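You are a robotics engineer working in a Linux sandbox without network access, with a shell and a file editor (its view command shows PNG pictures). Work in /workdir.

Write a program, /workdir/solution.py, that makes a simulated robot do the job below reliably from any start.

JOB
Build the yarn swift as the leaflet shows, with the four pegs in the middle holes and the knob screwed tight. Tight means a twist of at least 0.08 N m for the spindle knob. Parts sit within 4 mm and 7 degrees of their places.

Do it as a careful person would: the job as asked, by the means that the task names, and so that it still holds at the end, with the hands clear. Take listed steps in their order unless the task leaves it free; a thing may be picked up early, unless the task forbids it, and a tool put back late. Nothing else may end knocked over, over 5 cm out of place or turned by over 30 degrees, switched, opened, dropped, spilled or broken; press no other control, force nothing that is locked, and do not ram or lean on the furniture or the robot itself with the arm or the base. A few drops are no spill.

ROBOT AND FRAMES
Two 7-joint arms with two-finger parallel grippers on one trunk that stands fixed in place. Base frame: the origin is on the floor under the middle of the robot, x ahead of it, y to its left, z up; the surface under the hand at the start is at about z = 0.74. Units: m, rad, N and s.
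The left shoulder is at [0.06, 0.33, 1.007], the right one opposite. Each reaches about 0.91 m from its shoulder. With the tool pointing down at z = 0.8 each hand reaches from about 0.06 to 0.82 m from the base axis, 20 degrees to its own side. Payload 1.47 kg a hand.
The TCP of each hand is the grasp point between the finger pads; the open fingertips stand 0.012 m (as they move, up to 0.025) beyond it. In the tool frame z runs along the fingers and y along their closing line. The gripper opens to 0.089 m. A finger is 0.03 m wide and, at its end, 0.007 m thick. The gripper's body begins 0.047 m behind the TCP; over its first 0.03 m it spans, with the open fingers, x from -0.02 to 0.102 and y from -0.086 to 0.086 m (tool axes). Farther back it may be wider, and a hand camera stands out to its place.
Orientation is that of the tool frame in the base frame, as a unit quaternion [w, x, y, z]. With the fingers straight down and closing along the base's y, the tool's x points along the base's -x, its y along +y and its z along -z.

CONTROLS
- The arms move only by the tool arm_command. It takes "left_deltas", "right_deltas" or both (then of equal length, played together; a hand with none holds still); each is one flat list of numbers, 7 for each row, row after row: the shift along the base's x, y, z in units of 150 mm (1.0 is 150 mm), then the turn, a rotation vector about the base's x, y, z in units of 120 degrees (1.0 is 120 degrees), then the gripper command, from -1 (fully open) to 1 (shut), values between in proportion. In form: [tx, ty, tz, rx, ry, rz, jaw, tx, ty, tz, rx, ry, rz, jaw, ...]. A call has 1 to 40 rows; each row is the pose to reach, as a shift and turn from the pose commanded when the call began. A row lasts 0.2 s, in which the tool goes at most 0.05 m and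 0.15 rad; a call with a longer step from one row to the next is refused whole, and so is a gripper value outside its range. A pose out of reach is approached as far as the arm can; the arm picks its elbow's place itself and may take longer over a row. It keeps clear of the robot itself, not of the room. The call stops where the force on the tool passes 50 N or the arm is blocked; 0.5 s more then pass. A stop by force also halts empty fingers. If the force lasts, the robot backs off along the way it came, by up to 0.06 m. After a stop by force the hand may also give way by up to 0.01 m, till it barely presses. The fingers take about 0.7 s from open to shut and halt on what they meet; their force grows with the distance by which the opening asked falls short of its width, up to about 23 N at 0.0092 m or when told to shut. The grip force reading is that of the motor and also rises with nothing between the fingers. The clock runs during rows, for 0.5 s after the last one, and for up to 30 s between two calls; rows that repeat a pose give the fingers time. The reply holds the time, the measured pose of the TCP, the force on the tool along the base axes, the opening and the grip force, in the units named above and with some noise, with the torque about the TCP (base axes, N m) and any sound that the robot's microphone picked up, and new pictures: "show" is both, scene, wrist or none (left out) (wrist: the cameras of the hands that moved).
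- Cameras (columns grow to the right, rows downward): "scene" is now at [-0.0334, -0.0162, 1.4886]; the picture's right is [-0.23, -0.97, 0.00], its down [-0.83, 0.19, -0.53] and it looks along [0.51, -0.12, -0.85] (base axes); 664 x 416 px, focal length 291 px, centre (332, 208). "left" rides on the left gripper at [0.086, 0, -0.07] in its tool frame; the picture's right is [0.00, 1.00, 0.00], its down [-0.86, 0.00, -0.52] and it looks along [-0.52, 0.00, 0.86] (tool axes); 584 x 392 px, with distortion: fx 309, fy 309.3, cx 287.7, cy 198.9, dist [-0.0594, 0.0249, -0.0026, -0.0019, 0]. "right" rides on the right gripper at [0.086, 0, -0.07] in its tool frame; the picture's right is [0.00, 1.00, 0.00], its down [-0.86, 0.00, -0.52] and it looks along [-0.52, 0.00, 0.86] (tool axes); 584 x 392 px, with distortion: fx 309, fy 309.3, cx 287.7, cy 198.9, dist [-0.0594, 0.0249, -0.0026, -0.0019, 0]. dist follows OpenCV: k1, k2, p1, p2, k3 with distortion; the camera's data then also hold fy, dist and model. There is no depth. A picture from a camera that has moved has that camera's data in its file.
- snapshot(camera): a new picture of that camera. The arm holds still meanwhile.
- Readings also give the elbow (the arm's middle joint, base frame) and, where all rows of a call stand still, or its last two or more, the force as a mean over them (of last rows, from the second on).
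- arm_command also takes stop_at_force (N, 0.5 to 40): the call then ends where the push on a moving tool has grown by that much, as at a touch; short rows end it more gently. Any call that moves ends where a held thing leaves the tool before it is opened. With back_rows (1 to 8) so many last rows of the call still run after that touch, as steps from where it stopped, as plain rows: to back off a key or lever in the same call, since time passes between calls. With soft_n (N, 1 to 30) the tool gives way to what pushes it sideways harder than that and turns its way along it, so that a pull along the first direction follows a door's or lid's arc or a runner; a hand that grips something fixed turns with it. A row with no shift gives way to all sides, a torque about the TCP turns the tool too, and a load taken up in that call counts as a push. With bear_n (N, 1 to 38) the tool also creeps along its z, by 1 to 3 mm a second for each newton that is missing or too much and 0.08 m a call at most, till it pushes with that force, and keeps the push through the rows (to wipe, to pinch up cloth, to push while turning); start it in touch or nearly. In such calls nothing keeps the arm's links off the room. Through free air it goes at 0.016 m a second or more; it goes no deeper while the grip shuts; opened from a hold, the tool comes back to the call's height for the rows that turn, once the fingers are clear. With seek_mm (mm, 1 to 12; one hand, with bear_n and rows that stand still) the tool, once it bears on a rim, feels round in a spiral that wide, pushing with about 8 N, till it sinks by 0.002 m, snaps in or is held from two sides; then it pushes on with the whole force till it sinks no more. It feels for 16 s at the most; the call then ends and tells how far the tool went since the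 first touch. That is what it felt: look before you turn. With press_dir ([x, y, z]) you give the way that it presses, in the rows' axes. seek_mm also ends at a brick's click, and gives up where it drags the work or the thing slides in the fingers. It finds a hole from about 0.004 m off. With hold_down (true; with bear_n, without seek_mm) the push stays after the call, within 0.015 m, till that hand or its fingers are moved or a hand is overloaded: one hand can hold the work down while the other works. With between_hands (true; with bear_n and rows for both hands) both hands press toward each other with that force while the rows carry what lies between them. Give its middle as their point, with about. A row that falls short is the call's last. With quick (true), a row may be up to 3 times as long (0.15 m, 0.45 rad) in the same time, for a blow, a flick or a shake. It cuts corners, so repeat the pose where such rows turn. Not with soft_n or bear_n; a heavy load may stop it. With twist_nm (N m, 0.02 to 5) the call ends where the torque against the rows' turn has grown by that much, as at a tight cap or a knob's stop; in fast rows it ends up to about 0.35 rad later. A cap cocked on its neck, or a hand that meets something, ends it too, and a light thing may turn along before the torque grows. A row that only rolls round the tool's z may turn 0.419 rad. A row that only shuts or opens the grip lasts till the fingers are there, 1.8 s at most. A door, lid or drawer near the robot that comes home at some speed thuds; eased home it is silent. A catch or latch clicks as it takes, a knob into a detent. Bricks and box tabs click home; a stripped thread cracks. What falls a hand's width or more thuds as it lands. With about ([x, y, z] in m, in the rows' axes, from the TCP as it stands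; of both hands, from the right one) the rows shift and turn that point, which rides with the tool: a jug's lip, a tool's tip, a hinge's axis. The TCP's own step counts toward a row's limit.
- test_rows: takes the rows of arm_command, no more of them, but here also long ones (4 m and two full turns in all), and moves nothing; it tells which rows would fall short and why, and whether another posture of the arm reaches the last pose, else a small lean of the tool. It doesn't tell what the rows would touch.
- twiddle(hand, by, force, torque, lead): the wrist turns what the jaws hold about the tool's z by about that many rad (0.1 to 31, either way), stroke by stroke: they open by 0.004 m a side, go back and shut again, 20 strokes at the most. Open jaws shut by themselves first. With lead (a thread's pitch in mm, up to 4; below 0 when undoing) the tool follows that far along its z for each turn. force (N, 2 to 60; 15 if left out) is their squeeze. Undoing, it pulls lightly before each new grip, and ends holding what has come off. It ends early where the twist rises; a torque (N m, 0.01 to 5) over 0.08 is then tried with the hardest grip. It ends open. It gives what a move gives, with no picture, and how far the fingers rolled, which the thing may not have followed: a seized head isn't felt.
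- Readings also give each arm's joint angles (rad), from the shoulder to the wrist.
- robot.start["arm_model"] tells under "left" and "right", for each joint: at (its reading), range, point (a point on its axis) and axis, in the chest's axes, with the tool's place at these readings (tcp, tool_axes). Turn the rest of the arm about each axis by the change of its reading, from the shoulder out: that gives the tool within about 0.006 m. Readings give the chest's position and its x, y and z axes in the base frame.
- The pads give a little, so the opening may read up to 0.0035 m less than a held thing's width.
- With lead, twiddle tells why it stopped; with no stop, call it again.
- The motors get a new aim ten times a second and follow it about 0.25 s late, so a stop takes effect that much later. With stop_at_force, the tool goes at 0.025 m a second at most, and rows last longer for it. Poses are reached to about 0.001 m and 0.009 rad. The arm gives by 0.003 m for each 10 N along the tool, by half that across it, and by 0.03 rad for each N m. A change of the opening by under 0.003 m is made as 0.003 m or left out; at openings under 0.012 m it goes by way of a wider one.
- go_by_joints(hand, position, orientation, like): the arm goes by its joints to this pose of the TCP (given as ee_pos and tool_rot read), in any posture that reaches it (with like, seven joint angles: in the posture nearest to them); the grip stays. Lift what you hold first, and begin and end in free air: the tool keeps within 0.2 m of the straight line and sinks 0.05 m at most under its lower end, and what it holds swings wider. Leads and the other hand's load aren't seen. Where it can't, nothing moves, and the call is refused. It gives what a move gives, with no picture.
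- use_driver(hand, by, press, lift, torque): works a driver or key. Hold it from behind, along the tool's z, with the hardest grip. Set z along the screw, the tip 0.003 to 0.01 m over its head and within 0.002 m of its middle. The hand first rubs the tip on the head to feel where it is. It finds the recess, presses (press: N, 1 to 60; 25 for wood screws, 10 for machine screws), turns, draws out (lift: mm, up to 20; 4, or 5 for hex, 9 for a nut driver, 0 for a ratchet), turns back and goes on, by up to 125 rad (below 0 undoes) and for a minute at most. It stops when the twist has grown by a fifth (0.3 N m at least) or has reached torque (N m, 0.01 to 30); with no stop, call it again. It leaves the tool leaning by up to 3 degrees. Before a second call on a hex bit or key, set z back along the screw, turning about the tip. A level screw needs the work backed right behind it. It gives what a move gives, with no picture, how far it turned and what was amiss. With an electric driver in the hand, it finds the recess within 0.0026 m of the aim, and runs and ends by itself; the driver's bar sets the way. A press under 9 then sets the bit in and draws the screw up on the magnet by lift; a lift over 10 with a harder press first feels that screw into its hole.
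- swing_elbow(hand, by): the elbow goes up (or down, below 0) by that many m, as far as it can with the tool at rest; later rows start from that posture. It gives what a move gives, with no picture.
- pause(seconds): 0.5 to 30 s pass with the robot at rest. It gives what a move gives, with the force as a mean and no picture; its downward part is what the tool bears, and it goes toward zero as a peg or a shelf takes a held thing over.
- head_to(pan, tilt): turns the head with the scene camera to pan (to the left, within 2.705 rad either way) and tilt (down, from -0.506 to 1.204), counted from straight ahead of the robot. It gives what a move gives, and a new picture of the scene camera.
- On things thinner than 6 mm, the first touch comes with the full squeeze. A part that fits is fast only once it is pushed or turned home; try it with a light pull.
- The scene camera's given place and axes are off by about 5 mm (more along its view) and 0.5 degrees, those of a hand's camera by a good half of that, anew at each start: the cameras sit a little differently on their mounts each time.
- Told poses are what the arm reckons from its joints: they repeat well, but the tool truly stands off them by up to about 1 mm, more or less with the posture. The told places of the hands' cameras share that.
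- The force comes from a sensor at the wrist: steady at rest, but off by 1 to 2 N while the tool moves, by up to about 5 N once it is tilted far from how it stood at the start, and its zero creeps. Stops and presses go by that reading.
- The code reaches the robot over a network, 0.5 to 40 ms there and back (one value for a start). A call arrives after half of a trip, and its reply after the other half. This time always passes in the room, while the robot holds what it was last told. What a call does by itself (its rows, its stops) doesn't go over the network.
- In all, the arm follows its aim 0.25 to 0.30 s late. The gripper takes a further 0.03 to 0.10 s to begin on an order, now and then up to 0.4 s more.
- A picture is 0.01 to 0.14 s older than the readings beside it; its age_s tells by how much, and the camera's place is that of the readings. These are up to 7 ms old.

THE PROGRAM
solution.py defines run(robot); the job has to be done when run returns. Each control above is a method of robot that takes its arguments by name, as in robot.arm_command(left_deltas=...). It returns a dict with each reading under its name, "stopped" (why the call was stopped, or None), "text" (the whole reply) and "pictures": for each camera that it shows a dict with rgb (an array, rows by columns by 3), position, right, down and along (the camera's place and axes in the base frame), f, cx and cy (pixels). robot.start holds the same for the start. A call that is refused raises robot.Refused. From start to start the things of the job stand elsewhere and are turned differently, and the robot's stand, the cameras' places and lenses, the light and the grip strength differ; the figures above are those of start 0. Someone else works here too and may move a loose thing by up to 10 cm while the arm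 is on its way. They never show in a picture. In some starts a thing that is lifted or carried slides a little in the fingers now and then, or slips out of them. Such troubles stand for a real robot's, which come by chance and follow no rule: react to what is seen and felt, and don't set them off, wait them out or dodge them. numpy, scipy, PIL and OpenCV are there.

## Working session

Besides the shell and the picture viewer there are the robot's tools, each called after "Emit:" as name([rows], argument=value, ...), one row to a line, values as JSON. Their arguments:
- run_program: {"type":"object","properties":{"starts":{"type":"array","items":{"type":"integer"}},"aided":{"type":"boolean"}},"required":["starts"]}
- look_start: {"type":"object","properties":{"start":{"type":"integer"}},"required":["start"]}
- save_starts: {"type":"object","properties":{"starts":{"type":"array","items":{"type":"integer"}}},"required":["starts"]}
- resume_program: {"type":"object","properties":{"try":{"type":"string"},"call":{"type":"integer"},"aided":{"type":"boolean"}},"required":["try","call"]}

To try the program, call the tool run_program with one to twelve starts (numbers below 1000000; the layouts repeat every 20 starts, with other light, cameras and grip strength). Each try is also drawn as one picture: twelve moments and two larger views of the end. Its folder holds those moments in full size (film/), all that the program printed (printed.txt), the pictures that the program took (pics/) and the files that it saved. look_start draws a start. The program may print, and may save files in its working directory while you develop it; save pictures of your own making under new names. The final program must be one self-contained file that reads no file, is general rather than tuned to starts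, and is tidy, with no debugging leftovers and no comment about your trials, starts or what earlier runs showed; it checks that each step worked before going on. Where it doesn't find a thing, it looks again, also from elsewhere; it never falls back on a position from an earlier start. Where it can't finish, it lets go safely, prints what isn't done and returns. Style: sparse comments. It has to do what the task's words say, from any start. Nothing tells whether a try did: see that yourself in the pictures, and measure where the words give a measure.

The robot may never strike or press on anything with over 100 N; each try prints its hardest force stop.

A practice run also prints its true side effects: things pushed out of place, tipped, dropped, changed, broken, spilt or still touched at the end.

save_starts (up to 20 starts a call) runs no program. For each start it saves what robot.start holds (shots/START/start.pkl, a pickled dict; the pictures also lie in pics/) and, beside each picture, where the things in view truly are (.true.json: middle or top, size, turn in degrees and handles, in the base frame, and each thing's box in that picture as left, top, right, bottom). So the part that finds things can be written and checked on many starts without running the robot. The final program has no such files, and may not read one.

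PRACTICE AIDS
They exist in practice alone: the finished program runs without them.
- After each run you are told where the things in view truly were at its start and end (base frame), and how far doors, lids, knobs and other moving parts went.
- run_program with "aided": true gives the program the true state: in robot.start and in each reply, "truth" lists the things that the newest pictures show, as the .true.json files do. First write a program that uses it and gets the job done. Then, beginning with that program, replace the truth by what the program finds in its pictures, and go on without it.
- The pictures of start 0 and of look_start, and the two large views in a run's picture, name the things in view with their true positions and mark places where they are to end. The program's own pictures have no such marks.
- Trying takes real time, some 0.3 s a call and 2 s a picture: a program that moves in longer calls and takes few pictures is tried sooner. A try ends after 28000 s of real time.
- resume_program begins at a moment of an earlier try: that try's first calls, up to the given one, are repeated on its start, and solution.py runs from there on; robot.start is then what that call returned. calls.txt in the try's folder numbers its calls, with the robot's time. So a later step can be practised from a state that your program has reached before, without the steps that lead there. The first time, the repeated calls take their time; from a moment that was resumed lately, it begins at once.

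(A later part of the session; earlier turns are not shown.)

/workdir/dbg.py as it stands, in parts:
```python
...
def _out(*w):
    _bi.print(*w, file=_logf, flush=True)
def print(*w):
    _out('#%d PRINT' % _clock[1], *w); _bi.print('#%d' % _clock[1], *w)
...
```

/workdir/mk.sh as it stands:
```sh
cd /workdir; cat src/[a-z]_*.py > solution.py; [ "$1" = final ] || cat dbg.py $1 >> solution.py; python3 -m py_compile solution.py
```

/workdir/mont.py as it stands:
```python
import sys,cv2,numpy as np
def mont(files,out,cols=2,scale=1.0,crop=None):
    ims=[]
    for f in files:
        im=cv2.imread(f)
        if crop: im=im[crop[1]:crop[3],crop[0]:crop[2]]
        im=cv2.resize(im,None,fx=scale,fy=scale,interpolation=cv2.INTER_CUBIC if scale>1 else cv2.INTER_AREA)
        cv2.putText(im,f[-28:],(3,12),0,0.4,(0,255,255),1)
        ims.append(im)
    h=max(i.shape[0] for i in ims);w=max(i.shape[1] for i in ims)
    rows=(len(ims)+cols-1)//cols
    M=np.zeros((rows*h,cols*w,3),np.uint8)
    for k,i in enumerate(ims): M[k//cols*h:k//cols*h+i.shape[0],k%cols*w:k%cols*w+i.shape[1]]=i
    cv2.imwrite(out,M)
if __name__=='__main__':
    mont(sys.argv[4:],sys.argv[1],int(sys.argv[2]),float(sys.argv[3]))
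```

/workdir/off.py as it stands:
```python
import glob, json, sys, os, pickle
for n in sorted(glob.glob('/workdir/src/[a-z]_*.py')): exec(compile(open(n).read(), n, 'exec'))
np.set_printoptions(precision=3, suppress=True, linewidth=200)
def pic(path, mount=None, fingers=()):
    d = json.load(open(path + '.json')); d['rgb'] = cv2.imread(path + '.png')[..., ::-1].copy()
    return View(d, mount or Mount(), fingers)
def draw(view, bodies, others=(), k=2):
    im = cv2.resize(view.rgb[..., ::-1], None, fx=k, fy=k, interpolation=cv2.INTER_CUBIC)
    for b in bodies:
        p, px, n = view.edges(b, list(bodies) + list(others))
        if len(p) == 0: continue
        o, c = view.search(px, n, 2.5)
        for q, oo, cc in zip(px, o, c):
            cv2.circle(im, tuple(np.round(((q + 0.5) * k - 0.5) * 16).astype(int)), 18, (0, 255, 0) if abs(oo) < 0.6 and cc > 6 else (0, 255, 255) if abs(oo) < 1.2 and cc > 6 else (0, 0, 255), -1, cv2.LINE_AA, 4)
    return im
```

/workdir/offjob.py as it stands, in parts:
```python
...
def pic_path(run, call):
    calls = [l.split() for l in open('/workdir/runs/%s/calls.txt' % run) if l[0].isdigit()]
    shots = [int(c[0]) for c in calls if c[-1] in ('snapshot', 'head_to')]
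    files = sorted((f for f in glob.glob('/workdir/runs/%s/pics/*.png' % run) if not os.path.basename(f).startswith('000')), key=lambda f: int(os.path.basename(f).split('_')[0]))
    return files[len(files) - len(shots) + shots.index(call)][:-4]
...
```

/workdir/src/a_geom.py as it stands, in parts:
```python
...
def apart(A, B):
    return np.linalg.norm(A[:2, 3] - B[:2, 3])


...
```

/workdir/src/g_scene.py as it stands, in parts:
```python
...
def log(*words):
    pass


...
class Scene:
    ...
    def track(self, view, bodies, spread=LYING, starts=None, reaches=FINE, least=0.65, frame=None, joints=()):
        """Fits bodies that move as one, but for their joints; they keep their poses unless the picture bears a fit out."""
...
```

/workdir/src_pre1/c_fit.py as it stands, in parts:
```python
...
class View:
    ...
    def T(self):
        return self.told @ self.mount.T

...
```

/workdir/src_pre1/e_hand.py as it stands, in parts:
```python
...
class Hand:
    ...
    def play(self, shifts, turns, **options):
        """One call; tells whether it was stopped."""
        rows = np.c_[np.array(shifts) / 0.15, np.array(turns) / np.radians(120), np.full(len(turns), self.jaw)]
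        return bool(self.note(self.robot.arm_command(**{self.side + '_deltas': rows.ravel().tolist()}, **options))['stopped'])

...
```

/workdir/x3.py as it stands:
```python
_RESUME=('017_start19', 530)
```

```bash
cd /workdir && for s in 8 17; do grep " step \|PRINT\|!!" runs/015_start$s/log.txt | cut -c1-120 | tr '\n' ';'; echo; done
cat > inj.py <<'EOF'

_follow = Hand.follow
def _inj_follow(self, poses, **o):
    if self.held and INJ and INJ[0][0] == self.held.name and len(poses) > 6 and not o and apart(poses[0], poses[-1]) > 0.03:
        k = max(1, int(len(poses) * INJ.pop(0)[1]))
        _follow(self, poses[:k]); _out('INJECT drop', self.held.name, self.T[:3, 3])
        self.jaw = float(1 - 2 * (self.opening + 0.008) / 0.089); self.play(np.zeros((2, 3)), np.zeros((2, 3)))
        self.jaw = 1.0; self.play(np.zeros((2, 3)), np.zeros((2, 3)))
        return True
    return _follow(self, poses, **o)
Hand.follow = _inj_follow
EOF
```

```text
#0 0s step look over the table;#5 13s step check the left camera;#11 28s step check the right camera;#18 42s step map the free space;#21 50s step lay the spindle foot;#42 85s step put the cross foot on;#65 124s step put the ring on;#87 158s step put the lower arm on;#109 193s step put the upper arm on;#143 238s step put the knob on;#167 277s step screw the knob tight;#283 496s step set a peg;#304 527s step set a peg;#325 557s step set a peg;#346 585s step set a peg;#367 614s step check the swift;#371 620s step take the left hand away;#371 620s step take the right hand away;#372 PRINT The yarn swift is built.;
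#0 0s step look over the table;#5 13s step check the left camera;#11 28s step check the right camera;#18 42s step map the free space;#21 52s step lay the spindle foot;#42 85s step put the cross foot on;#65 124s step put the ring on;#87 158s step put the lower arm on;#108 188s step put the upper arm on;#130 221s step put the knob on;#153 254s step screw the knob tight;#265 470s step set a peg;#286 503s step set a peg;#307 533s step set a peg;#329 567s step set a peg;#351 610s step check the swift;#355 618s step take the left hand away;#355 618s step take the right hand away;#356 PRINT The yarn swift is built.;
```

```bash
cd /workdir && (echo "_RESUME=('015_start8', 283); INJ=[('peg',0.3),('peg',0.55),('peg',0.8),('peg',0.45)]"; cat inj.py) > x3.py && sh mk.sh x3.py
```

```text
(no output)
```

Emit:
resume_program(try="015_start8", call=283)

```text
start 8: the program ran to its end; ended at 1408 s after 392 calls; force stops 0; side effects: none; picture: runs/019_start8/film.png
truly, at the start (base frame, m): spindle foot middle [0.658, -0.136, 0.772], turned 130.0 degrees; cross foot middle [0.542, -0.291, 0.749], turned 2.0 degrees; spacer ring middle [0.459, -0.389, 0.75], turned -4.0 degrees; swift arm middle [0.609, 0.042, 0.748], turned -174.0 degrees; swift arm middle [0.58, 0.148, 0.748], turned 3.0 degrees; yarn peg middle [0.588, -0.409, 0.792], turned -61.0 degrees; yarn peg middle [0.615, -0.458, 0.792], turned -61.0 degrees; yarn peg middle [0.637, -0.382, 0.792], turned -61.0 degrees; yarn peg middle [0.664, -0.431, 0.792], turned -61.0 degrees; spindle knob middle [0.521, -0.441, 0.751], turned -139.0 degrees; pen blank middle [0.573, -0.527, 0.762], turned -90.0 degrees; pen blank middle [0.573, -0.583, 0.762], turned -90.0 degrees; pen rest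 middle [0.604, -0.555, 0.75], turned -90.0 degrees; peg holder middle [0.626, -0.42, 0.751], turned -61.0 degrees; end knob middle [0.504, -0.695, 0.747], turned -90.0 degrees; end knob middle [0.504, -0.755, 0.747], turned -90.0 degrees
truly, at the end (base frame, m): spindle foot middle [0.57, -0.123, 0.772], turned -147.0 degrees; cross foot middle [0.57, -0.123, 0.749], turned -57.0 degrees; spacer ring middle [0.57, -0.123, 0.768], turned -21.0 degrees; swift arm middle [0.57, -0.123, 0.786], turned -148.0 degrees; swift arm middle [0.57, -0.123, 0.786], turned -58.0 degrees; yarn peg middle [0.476, -0.181, 0.824], turned -88.0 degrees; yarn peg middle [0.669, -0.224, 0.748], turned 33.0 degrees; yarn peg middle [0.512, -0.03, 0.824], turned -13.0 degrees; yarn peg middle [0.628, -0.217, 0.824], turned -33.0 degrees; spindle knob middle [0.57, -0.123, 0.806], turned 20.0 degrees; pen blank middle [0.573, -0.527, 0.762], turned -90.0 degrees; end knob middle [0.504, -0.695, 0.747], turned -90.0 degrees; pen blank middle [0.573, -0.583, 0.762], turned -90.0 degrees; pen rest middle [0.604, -0.555, 0.75], turned -90.0 degrees; peg holder middle [0.626, -0.42, 0.751], turned -61.0 degrees
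truly, parts that move: door lever turns from 0 (shut) to 40 (open) degrees: -0 at the start, -0 to -0 on the way, -0 at the end
#297 set a peg: the peg slipped out of the fingers
#325 set a peg: the peg slipped out of the fingers
#392 find the peg: the peg can't be found
#406 set a peg: the peg slipped out of the fingers
#428 set a peg: the peg slipped out of the fingers
#567 find the peg: the peg can't be found
#634 set a peg: the peg can't be made out between the fingers
#643 set a peg: no way to take the peg
#649 set a peg: no way to take the peg
#655 set a peg: no way to take the peg
#662 set a peg: no way to take the peg
#668 set a peg: no way to take the peg
#675 Not done: set a peg; check the swift
```

```bash
cd /workdir && cat > lg.sh <<'EOF'
grep -v "seated peg \[.*\] [1-8][0-9]\.\|track.* 0\.[789]\|track.* 1.00\|track peg 0\.[0-6]" runs/$1/log.txt | cut -c1-170
EOF
sh lg.sh 019_start8 | head -150
```

```text
#283 0s step set a peg
#283 0s plan peg 0.005 right [ 0.59 -0.41  0.83] 2.852 0.001
#294 510s hold peg 0.805 [-0.36 -0.   82.89] [ 0.32 -0.23 -0.  ] 0.236
INJECT drop peg [ 0.58 -0.35  0.88]
#297 PRINT set a peg: the peg slipped out of the fingers
#297 514s step let go
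#299 517s step find the peg
#309 542s both views 0.855 [ 577.54 -347.62  739.64] [-0.   -0.01  1.  ]
#309 542s seated peg [  -2.88 -195.38  -38.52] 0.412 -5.819
#309 542s seated peg [-222.88 -195.38  -38.52] 0.412 -5.819
#309 542s seated peg [ 305.52 -113.39  -37.64] 0.095 84.023
#309 542s seated peg [  85.52 -113.39  -37.64] 0.095 84.023
#309 542s seated peg [19.45 60.96 -7.27] 0.052 -3.495
#311 550s head [-4.36  0.01 10.9 ] [ 0.14  0.31 -0.16]
#311 550s step set a peg
#311 550s plan peg 0.003 right [ 0.58 -0.35  0.82] 3.059 0.0
#322 563s hold peg 0.783 [ 0.01  0.38 82.2 ] [-0.26  0.55  0.  ] 0.753
INJECT drop peg [ 0.55 -0.22  0.89]
#325 PRINT set a peg: the peg slipped out of the fingers
#325 568s step let go
#327 570s step find the peg
#392 PRINT find the peg: the peg can't be found
#392 754s step let go
#392 754s step set a peg
#392 754s plan peg 0.003 right [ 0.62 -0.46  0.83] 2.861 0.004
#403 769s hold peg 0.761 [-0.15  0.39 82.77] [ 0.45 -0.43 -0.  ] 0.158
INJECT drop peg [ 0.54 -0.13  0.91]
#406 PRINT set a peg: the peg slipped out of the fingers
#406 775s step let go
#408 778s step find the peg
#412 783s both views 0.851 [ 547.23 -332.46  747.72] [-0.79  0.61 -0.02]
#414 792s head [-3.9  -0.46 10.71] [ 0.21  0.28 -0.04]
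#414 792s step set a peg
#414 792s plan peg 0.109 right [ 0.51 -0.3   0.77] -0.66 0.0
#425 807s hold peg 0.842 [-49.12  -0.21  18.99] [ 0.37  0.3  -0.02] 0.464
INJECT drop peg [ 0.48 -0.21  0.85]
   !! 427 arm_command ['heard: thud']
#428 PRINT set a peg: the peg slipped out of the fingers
#428 814s step let go
#430 817s step find the peg
#434 822s both views 0.837 [ 481.59 -318.94  749.21] [ 0.39  0.92 -0.03]
#436 828s head [-5.61  1.25 10.41] [ 0.25  0.37 -0.14]
#436 828s step set a peg
#436 828s plan peg 0.068 right [ 0.5  -0.27  0.77] -1.97 0.0
#447 842s hold peg 0.777 [-49.79   1.58  19.23] [ 0.17  0.16 -0.05] 0.497
#449 846s hold peg 0.776 [-49.12   1.51  19.45] [ 0.17  0.07 -0.02] 0.425
#449 846s miss [ 0.18  0.08 24.87] [ 0.  -0.4  0.1]
#451 848s hold peg 0.806 [-48.97   1.61  19.42] [ 0.2   0.09 -0.02] 0.468
#451 848s miss [-0.24  0.41  0.48] [-0.11  0.17 -0.31]
#453 854s lowered -0.256 [0.6 0.1 2.9] False
#457 861s seated peg [-1.45  0.45 -2.14] 0.227 0.274
#457 861s step set a peg
#457 861s plan peg 0.007 right [ 0.64 -0.38  0.83] 2.855 0.002
#468 874s hold peg 0.824 [ 0.11  0.55 82.13] [ 0.42 -0.39 -0.  ] 0.12
#470 879s hold peg 0.831 [-0.95  0.9  82.32] [ 0.36 -0.41  0.  ] 0.099
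#470 879s miss [-1.03 -0.78 24.66] [-0.24  0.17 -0.07]
#472 881s hold peg 0.781 [-1.21  0.86 82.24] [ 0.39 -0.38  0.  ] 0.168
#472 881s miss [ 1.11 -0.5  -0.3 ] [-0.29 -0.28 -0.09]
#474 887s lowered -0.22 [0.2 0.1 0.2] False
#478 892s seated peg [-0.81  0.22 -2.51] 0.819 0.413
#478 892s step set a peg
#478 892s plan peg 0.005 right [ 0.66 -0.43  0.83] 2.862 0.005
#489 906s hold peg 0.781 [-0.49  0.26 81.88] [ 0.51 -0.7  -0.  ] 0.431
#491 908s hold peg 0.828 [-1.57  0.65 81.36] [ 0.44 -0.68  0.01] 0.411
#491 908s miss [-0.25 -0.79 26.82] [-0.55  0.13 -0.21]
#493 910s hold peg 0.806 [-1.61  0.71 81.37] [ 0.44 -0.64  0.01] 0.449
#493 910s miss [-0.02 -0.03 -0.84] [-0.13  0.12  0.33]
#495 917s lowered -0.544 [ 0.3  0.2 -0.1] False
#499 922s seated peg [-1.    1.01 -2.85] 0.189 -0.142
#499 922s step find the peg
#540 1045s both views 0.49 [567.19 -91.64 762.15] [ 0.47  0.87 -0.17]
#567 PRINT find the peg: the peg can't be found
#567 1128s step let go
#568 1132s step find the peg
#611 1256s both views 0.737 [567.77 -91.55 762.2 ] [ 0.46  0.87 -0.18]
#613 1265s head [-9.    1.13  9.83] [0.27 0.51 0.14]
#613 1265s step set a peg
#613 1265s plan peg 1.053 right [ 0.61 -0.02  0.77] -2.06 0.162
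#621 1277s plan peg 1.039 right [ 0.61 -0.02  0.77] -2.045 0.17
#632 1289s hold peg 0.626 [-77.75   2.23  -1.47] [-0.03 12.64  0.  ] 0.0
#634 1297s hold peg 0.0 [-76.6    1.34   0.14] [-0. -0. -0.] 0.0
#634 PRINT set a peg: the peg can't be made out between the fingers
#634 1297s step let go
   !! 635 arm_command ['the right wrist leant on something, up to 37 N', 'hardest press of base, trunk or arm so far: 31 N', 'stops so far: 1', 'stopped in row 29 (right 
   !! 636 arm_command ['the right wrist leant on something, up to 6 N', 'hardest press of base, trunk or arm so far: 31 N', 'stops so far: 1']
   !! 637 arm_command ['the right wrist leant on something, up to 6 N', 'hardest press of base, trunk or arm so far: 31 N', 'stops so far: 1']
#637 1308s step find the peg
   !! 638 arm_command ['hardest press of base, trunk or arm so far: 31 N', 'stops so far: 1']
   !! 640 arm_command ['hardest press of base, trunk or arm so far: 31 N', 'stops so far: 1']
#641 1321s both views 0.753 [ 695.46 -262.42  748.28] [-0.55  0.83 -0.02]
   !! 642 arm_command ['hardest press of base, trunk or arm so far: 31 N', 'stops so far: 1']
   !! 643 head_to ['hardest press of base, trunk or arm so far: 31 N', 'stops so far: 1']
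#643 1326s head [-6.69 -0.5  11.6 ] [0.2  0.42 0.07]
#643 1326s step set a peg
#643 PRINT set a peg: no way to take the peg
#643 1326s step let go
#643 1326s step find the peg
   !! 644 arm_command ['hardest press of base, trunk or arm so far: 31 N', 'stops so far: 1']
   !! 646 arm_command ['hardest press of base, trunk or arm so far: 31 N', 'stops so far: 1']
#647 1336s both views 0.9 [ 695.37 -262.66  746.79] [-0.55  0.83 -0.01]
   !! 648 arm_command ['hardest press of base, trunk or arm so far: 31 N', 'stops so far: 1']
   !! 649 head_to ['hardest press of base, trunk or arm so far: 31 N', 'stops so far: 1']
#649 1341s head [-5.48 -0.34 12.38] [ 0.19  0.36 -0.02]
#649 1341s step set a peg
#649 PRINT set a peg: no way to take the peg
#649 1341s step let go
#649 1341s step find the peg
   !! 650 arm_command ['hardest press of base, trunk or arm so far: 31 N', 'stops so far: 1']
   !! 652 arm_command ['hardest press of base, trunk or arm so far: 31 N', 'stops so far: 1']
#653 1350s both views 0.843 [ 695.43 -262.68  747.08] [-0.55  0.84 -0.02]
   !! 654 arm_command ['hardest press of base, trunk or arm so far: 31 N', 'stops so far: 1']
   !! 655 head_to ['hardest press of base, trunk or arm so far: 31 N', 'stops so far: 1']
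#655 1356s head [-5.49 -0.7  11.98] [0.18 0.35 0.  ]
#655 1356s step set a peg
#655 PRINT set a peg: no way to take the peg
#655 1356s step let go
#655 1356s step find the peg
   !! 656 arm_command ['hardest press of base, trunk or arm so far: 31 N', 'stops so far: 1']
   !! 658 arm_command ['hardest press of base, trunk or arm so far: 31 N', 'stops so far: 1']
#659 1365s both views 0.834 [ 695.48 -262.35  747.85] [-0.55  0.83 -0.02]
   !! 660 arm_command ['hardest press of base, trunk or arm so far: 31 N', 'stops so far: 1']
   !! 661 go_by_joints ['hardest press of base, trunk or arm so far: 31 N', 'stops so far: 1']
   !! 662 head_to ['hardest press of base, trunk or arm so far: 31 N', 'stops so far: 1']
#662 1375s head [-5.91 -0.47 11.92] [ 0.17  0.38 -0.05]
#662 1375s step set a peg
#662 PRINT set a peg: no way to take the peg
#662 1375s step let go
#662 1375s step find the peg
   !! 663 arm_command ['hardest press of base, trunk or arm so far: 31 N', 'stops so far: 1']
   !! 665 arm_command ['hardest press of base, trunk or arm so far: 31 N', 'stops so far: 1']
#666 1383s both views 0.901 [ 695.23 -262.56  747.45] [-0.55  0.83 -0.03]
   !! 667 arm_command ['hardest press of base, trunk or arm so far: 31 N', 'stops so far: 1']
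   !! 668 head_to ['hardest press of base, trunk or arm so far: 31 N', 'stops so far: 1']
#668 1389s head [-6.49 -0.57 12.07] [ 0.16  0.42 -0.04]
#668 1389s step set a peg
#668 PRINT set a peg: no way to take the peg
#668 1389s step let go
#668 1389s step find the peg
   !! 669 arm_command ['hardest press of base, trunk or arm so far: 31 N', 'stops so far: 1']
   !! 671 arm_command ['hardest press of base, trunk or arm so far: 31 N', 'stops so far: 1']
#672 1398s both views 0.851 [ 695.57 -262.78  747.26] [-0.55  0.83 -0.02]
   !! 673 arm_command ['hardest press of base, trunk or arm so far: 31 N', 'stops so far: 1']
   !! 674 go_by_joints ['hardest press of base, trunk or arm so far: 31 N', 'stops so far: 1']
   !! 675 head_to ['hardest press of base, trunk or arm so far: 31 N', 'stops so far: 1']
#675 1408s head [-6.32 -0.9  12.07] [ 0.16  0.41 -0.02]
#675 1408s step take the left hand away
#675 1408s step take the right hand away
#675 PRINT Not done: set a peg; check the swift
wall 1374 s, cpu 311 s
```

View /workdir/runs/019_start8/film.png

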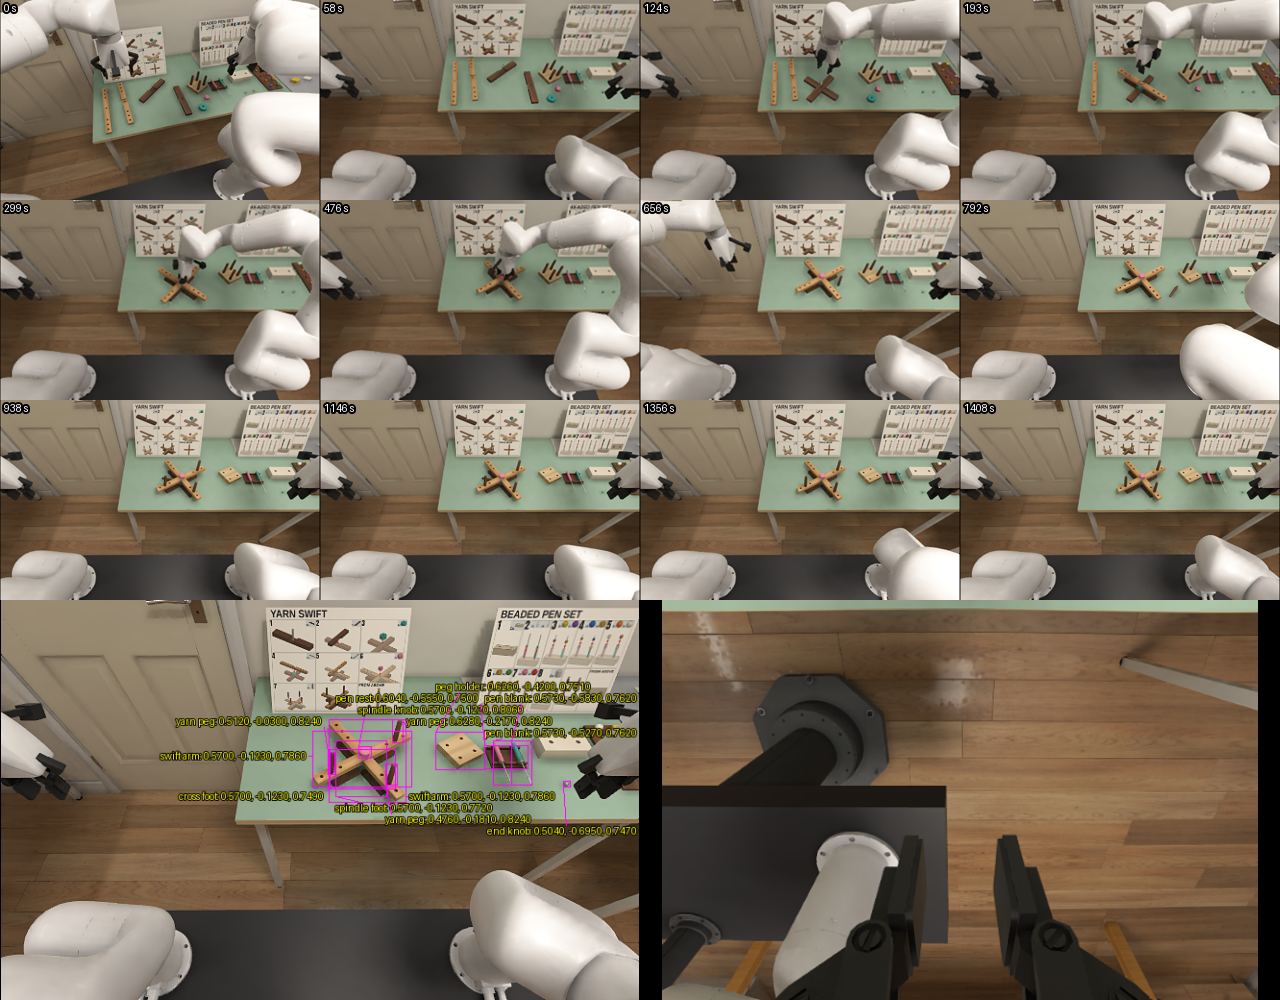

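```bash
cd /workdir && cat > sp.py <<'EOF'
import sys
from offjob import *
from mont import mont
run=sys.argv[1]; cs=[int(c) for c in sys.argv[2:]]
mont([pic_path(run,c)+'.png' for c in cs],'v/a.png',3,0.9)
EOF
python3 - <<'EOF'
calls=[l.split() for l in open('/workdir/runs/019_start8/calls.txt') if l[0].isdigit()]
print([int(c[0]) for c in calls if c[-1] in('snapshot','head_to') and (326<int(c[0])<345 or 532<int(c[0])<542 or 605<int(c[0])<645)])
EOF
python3 sp.py 019_start8 329 331 538 540 609 611 629 632 634; sed -n '/^#327/,/^#392/p' runs/019_start8/log.txt | head -14 | cut -c1-150
```

```text
[329, 331, 333, 335, 337, 339, 341, 343, 534, 536, 538, 540, 607, 609, 611, 613, 616, 618, 621, 624, 626, 629, 632, 634, 639, 641, 643]
#327 570s step find the peg
   [28] track holder+3 0.96 [ 628.1 -421.7  740.5] 28.9
   [29] track peg 0.20 [ 627.6 -214.5  777.4] -58.7
   [30] track peg 0.00 [ 551.5 -220.3  810.5] -140.5
   [31] track peg 0.49 [401.2 -85.9 759. ] 27.2
   [32] track spindle foot+5 0.91 [ 573.3 -122.4  739.4] -148.1
   [33] track peg 0.24 [670.4 -67.2 778.8] 31.1
   [34] track peg 0.39 [ 550.4 -137.8  748.1] -88.4
   [35] track peg 0.44 [ 551.5 -146.9  781.5] -88.5
   [36] track holder+3 0.98 [ 628.1 -421.3  739.8] 28.9
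   [37] track peg 0.26 [ 477.7 -179.7  779.3] 31.1
   [38] track peg 0.55 [ 646.7 -512.3  748.2] -179.0
   [39] track peg 0.66 [ 662.  -512.4  747.9] -178.4
   [40] track holder+3 0.93 [ 627.8 -422.2  739.8] 28.9
```

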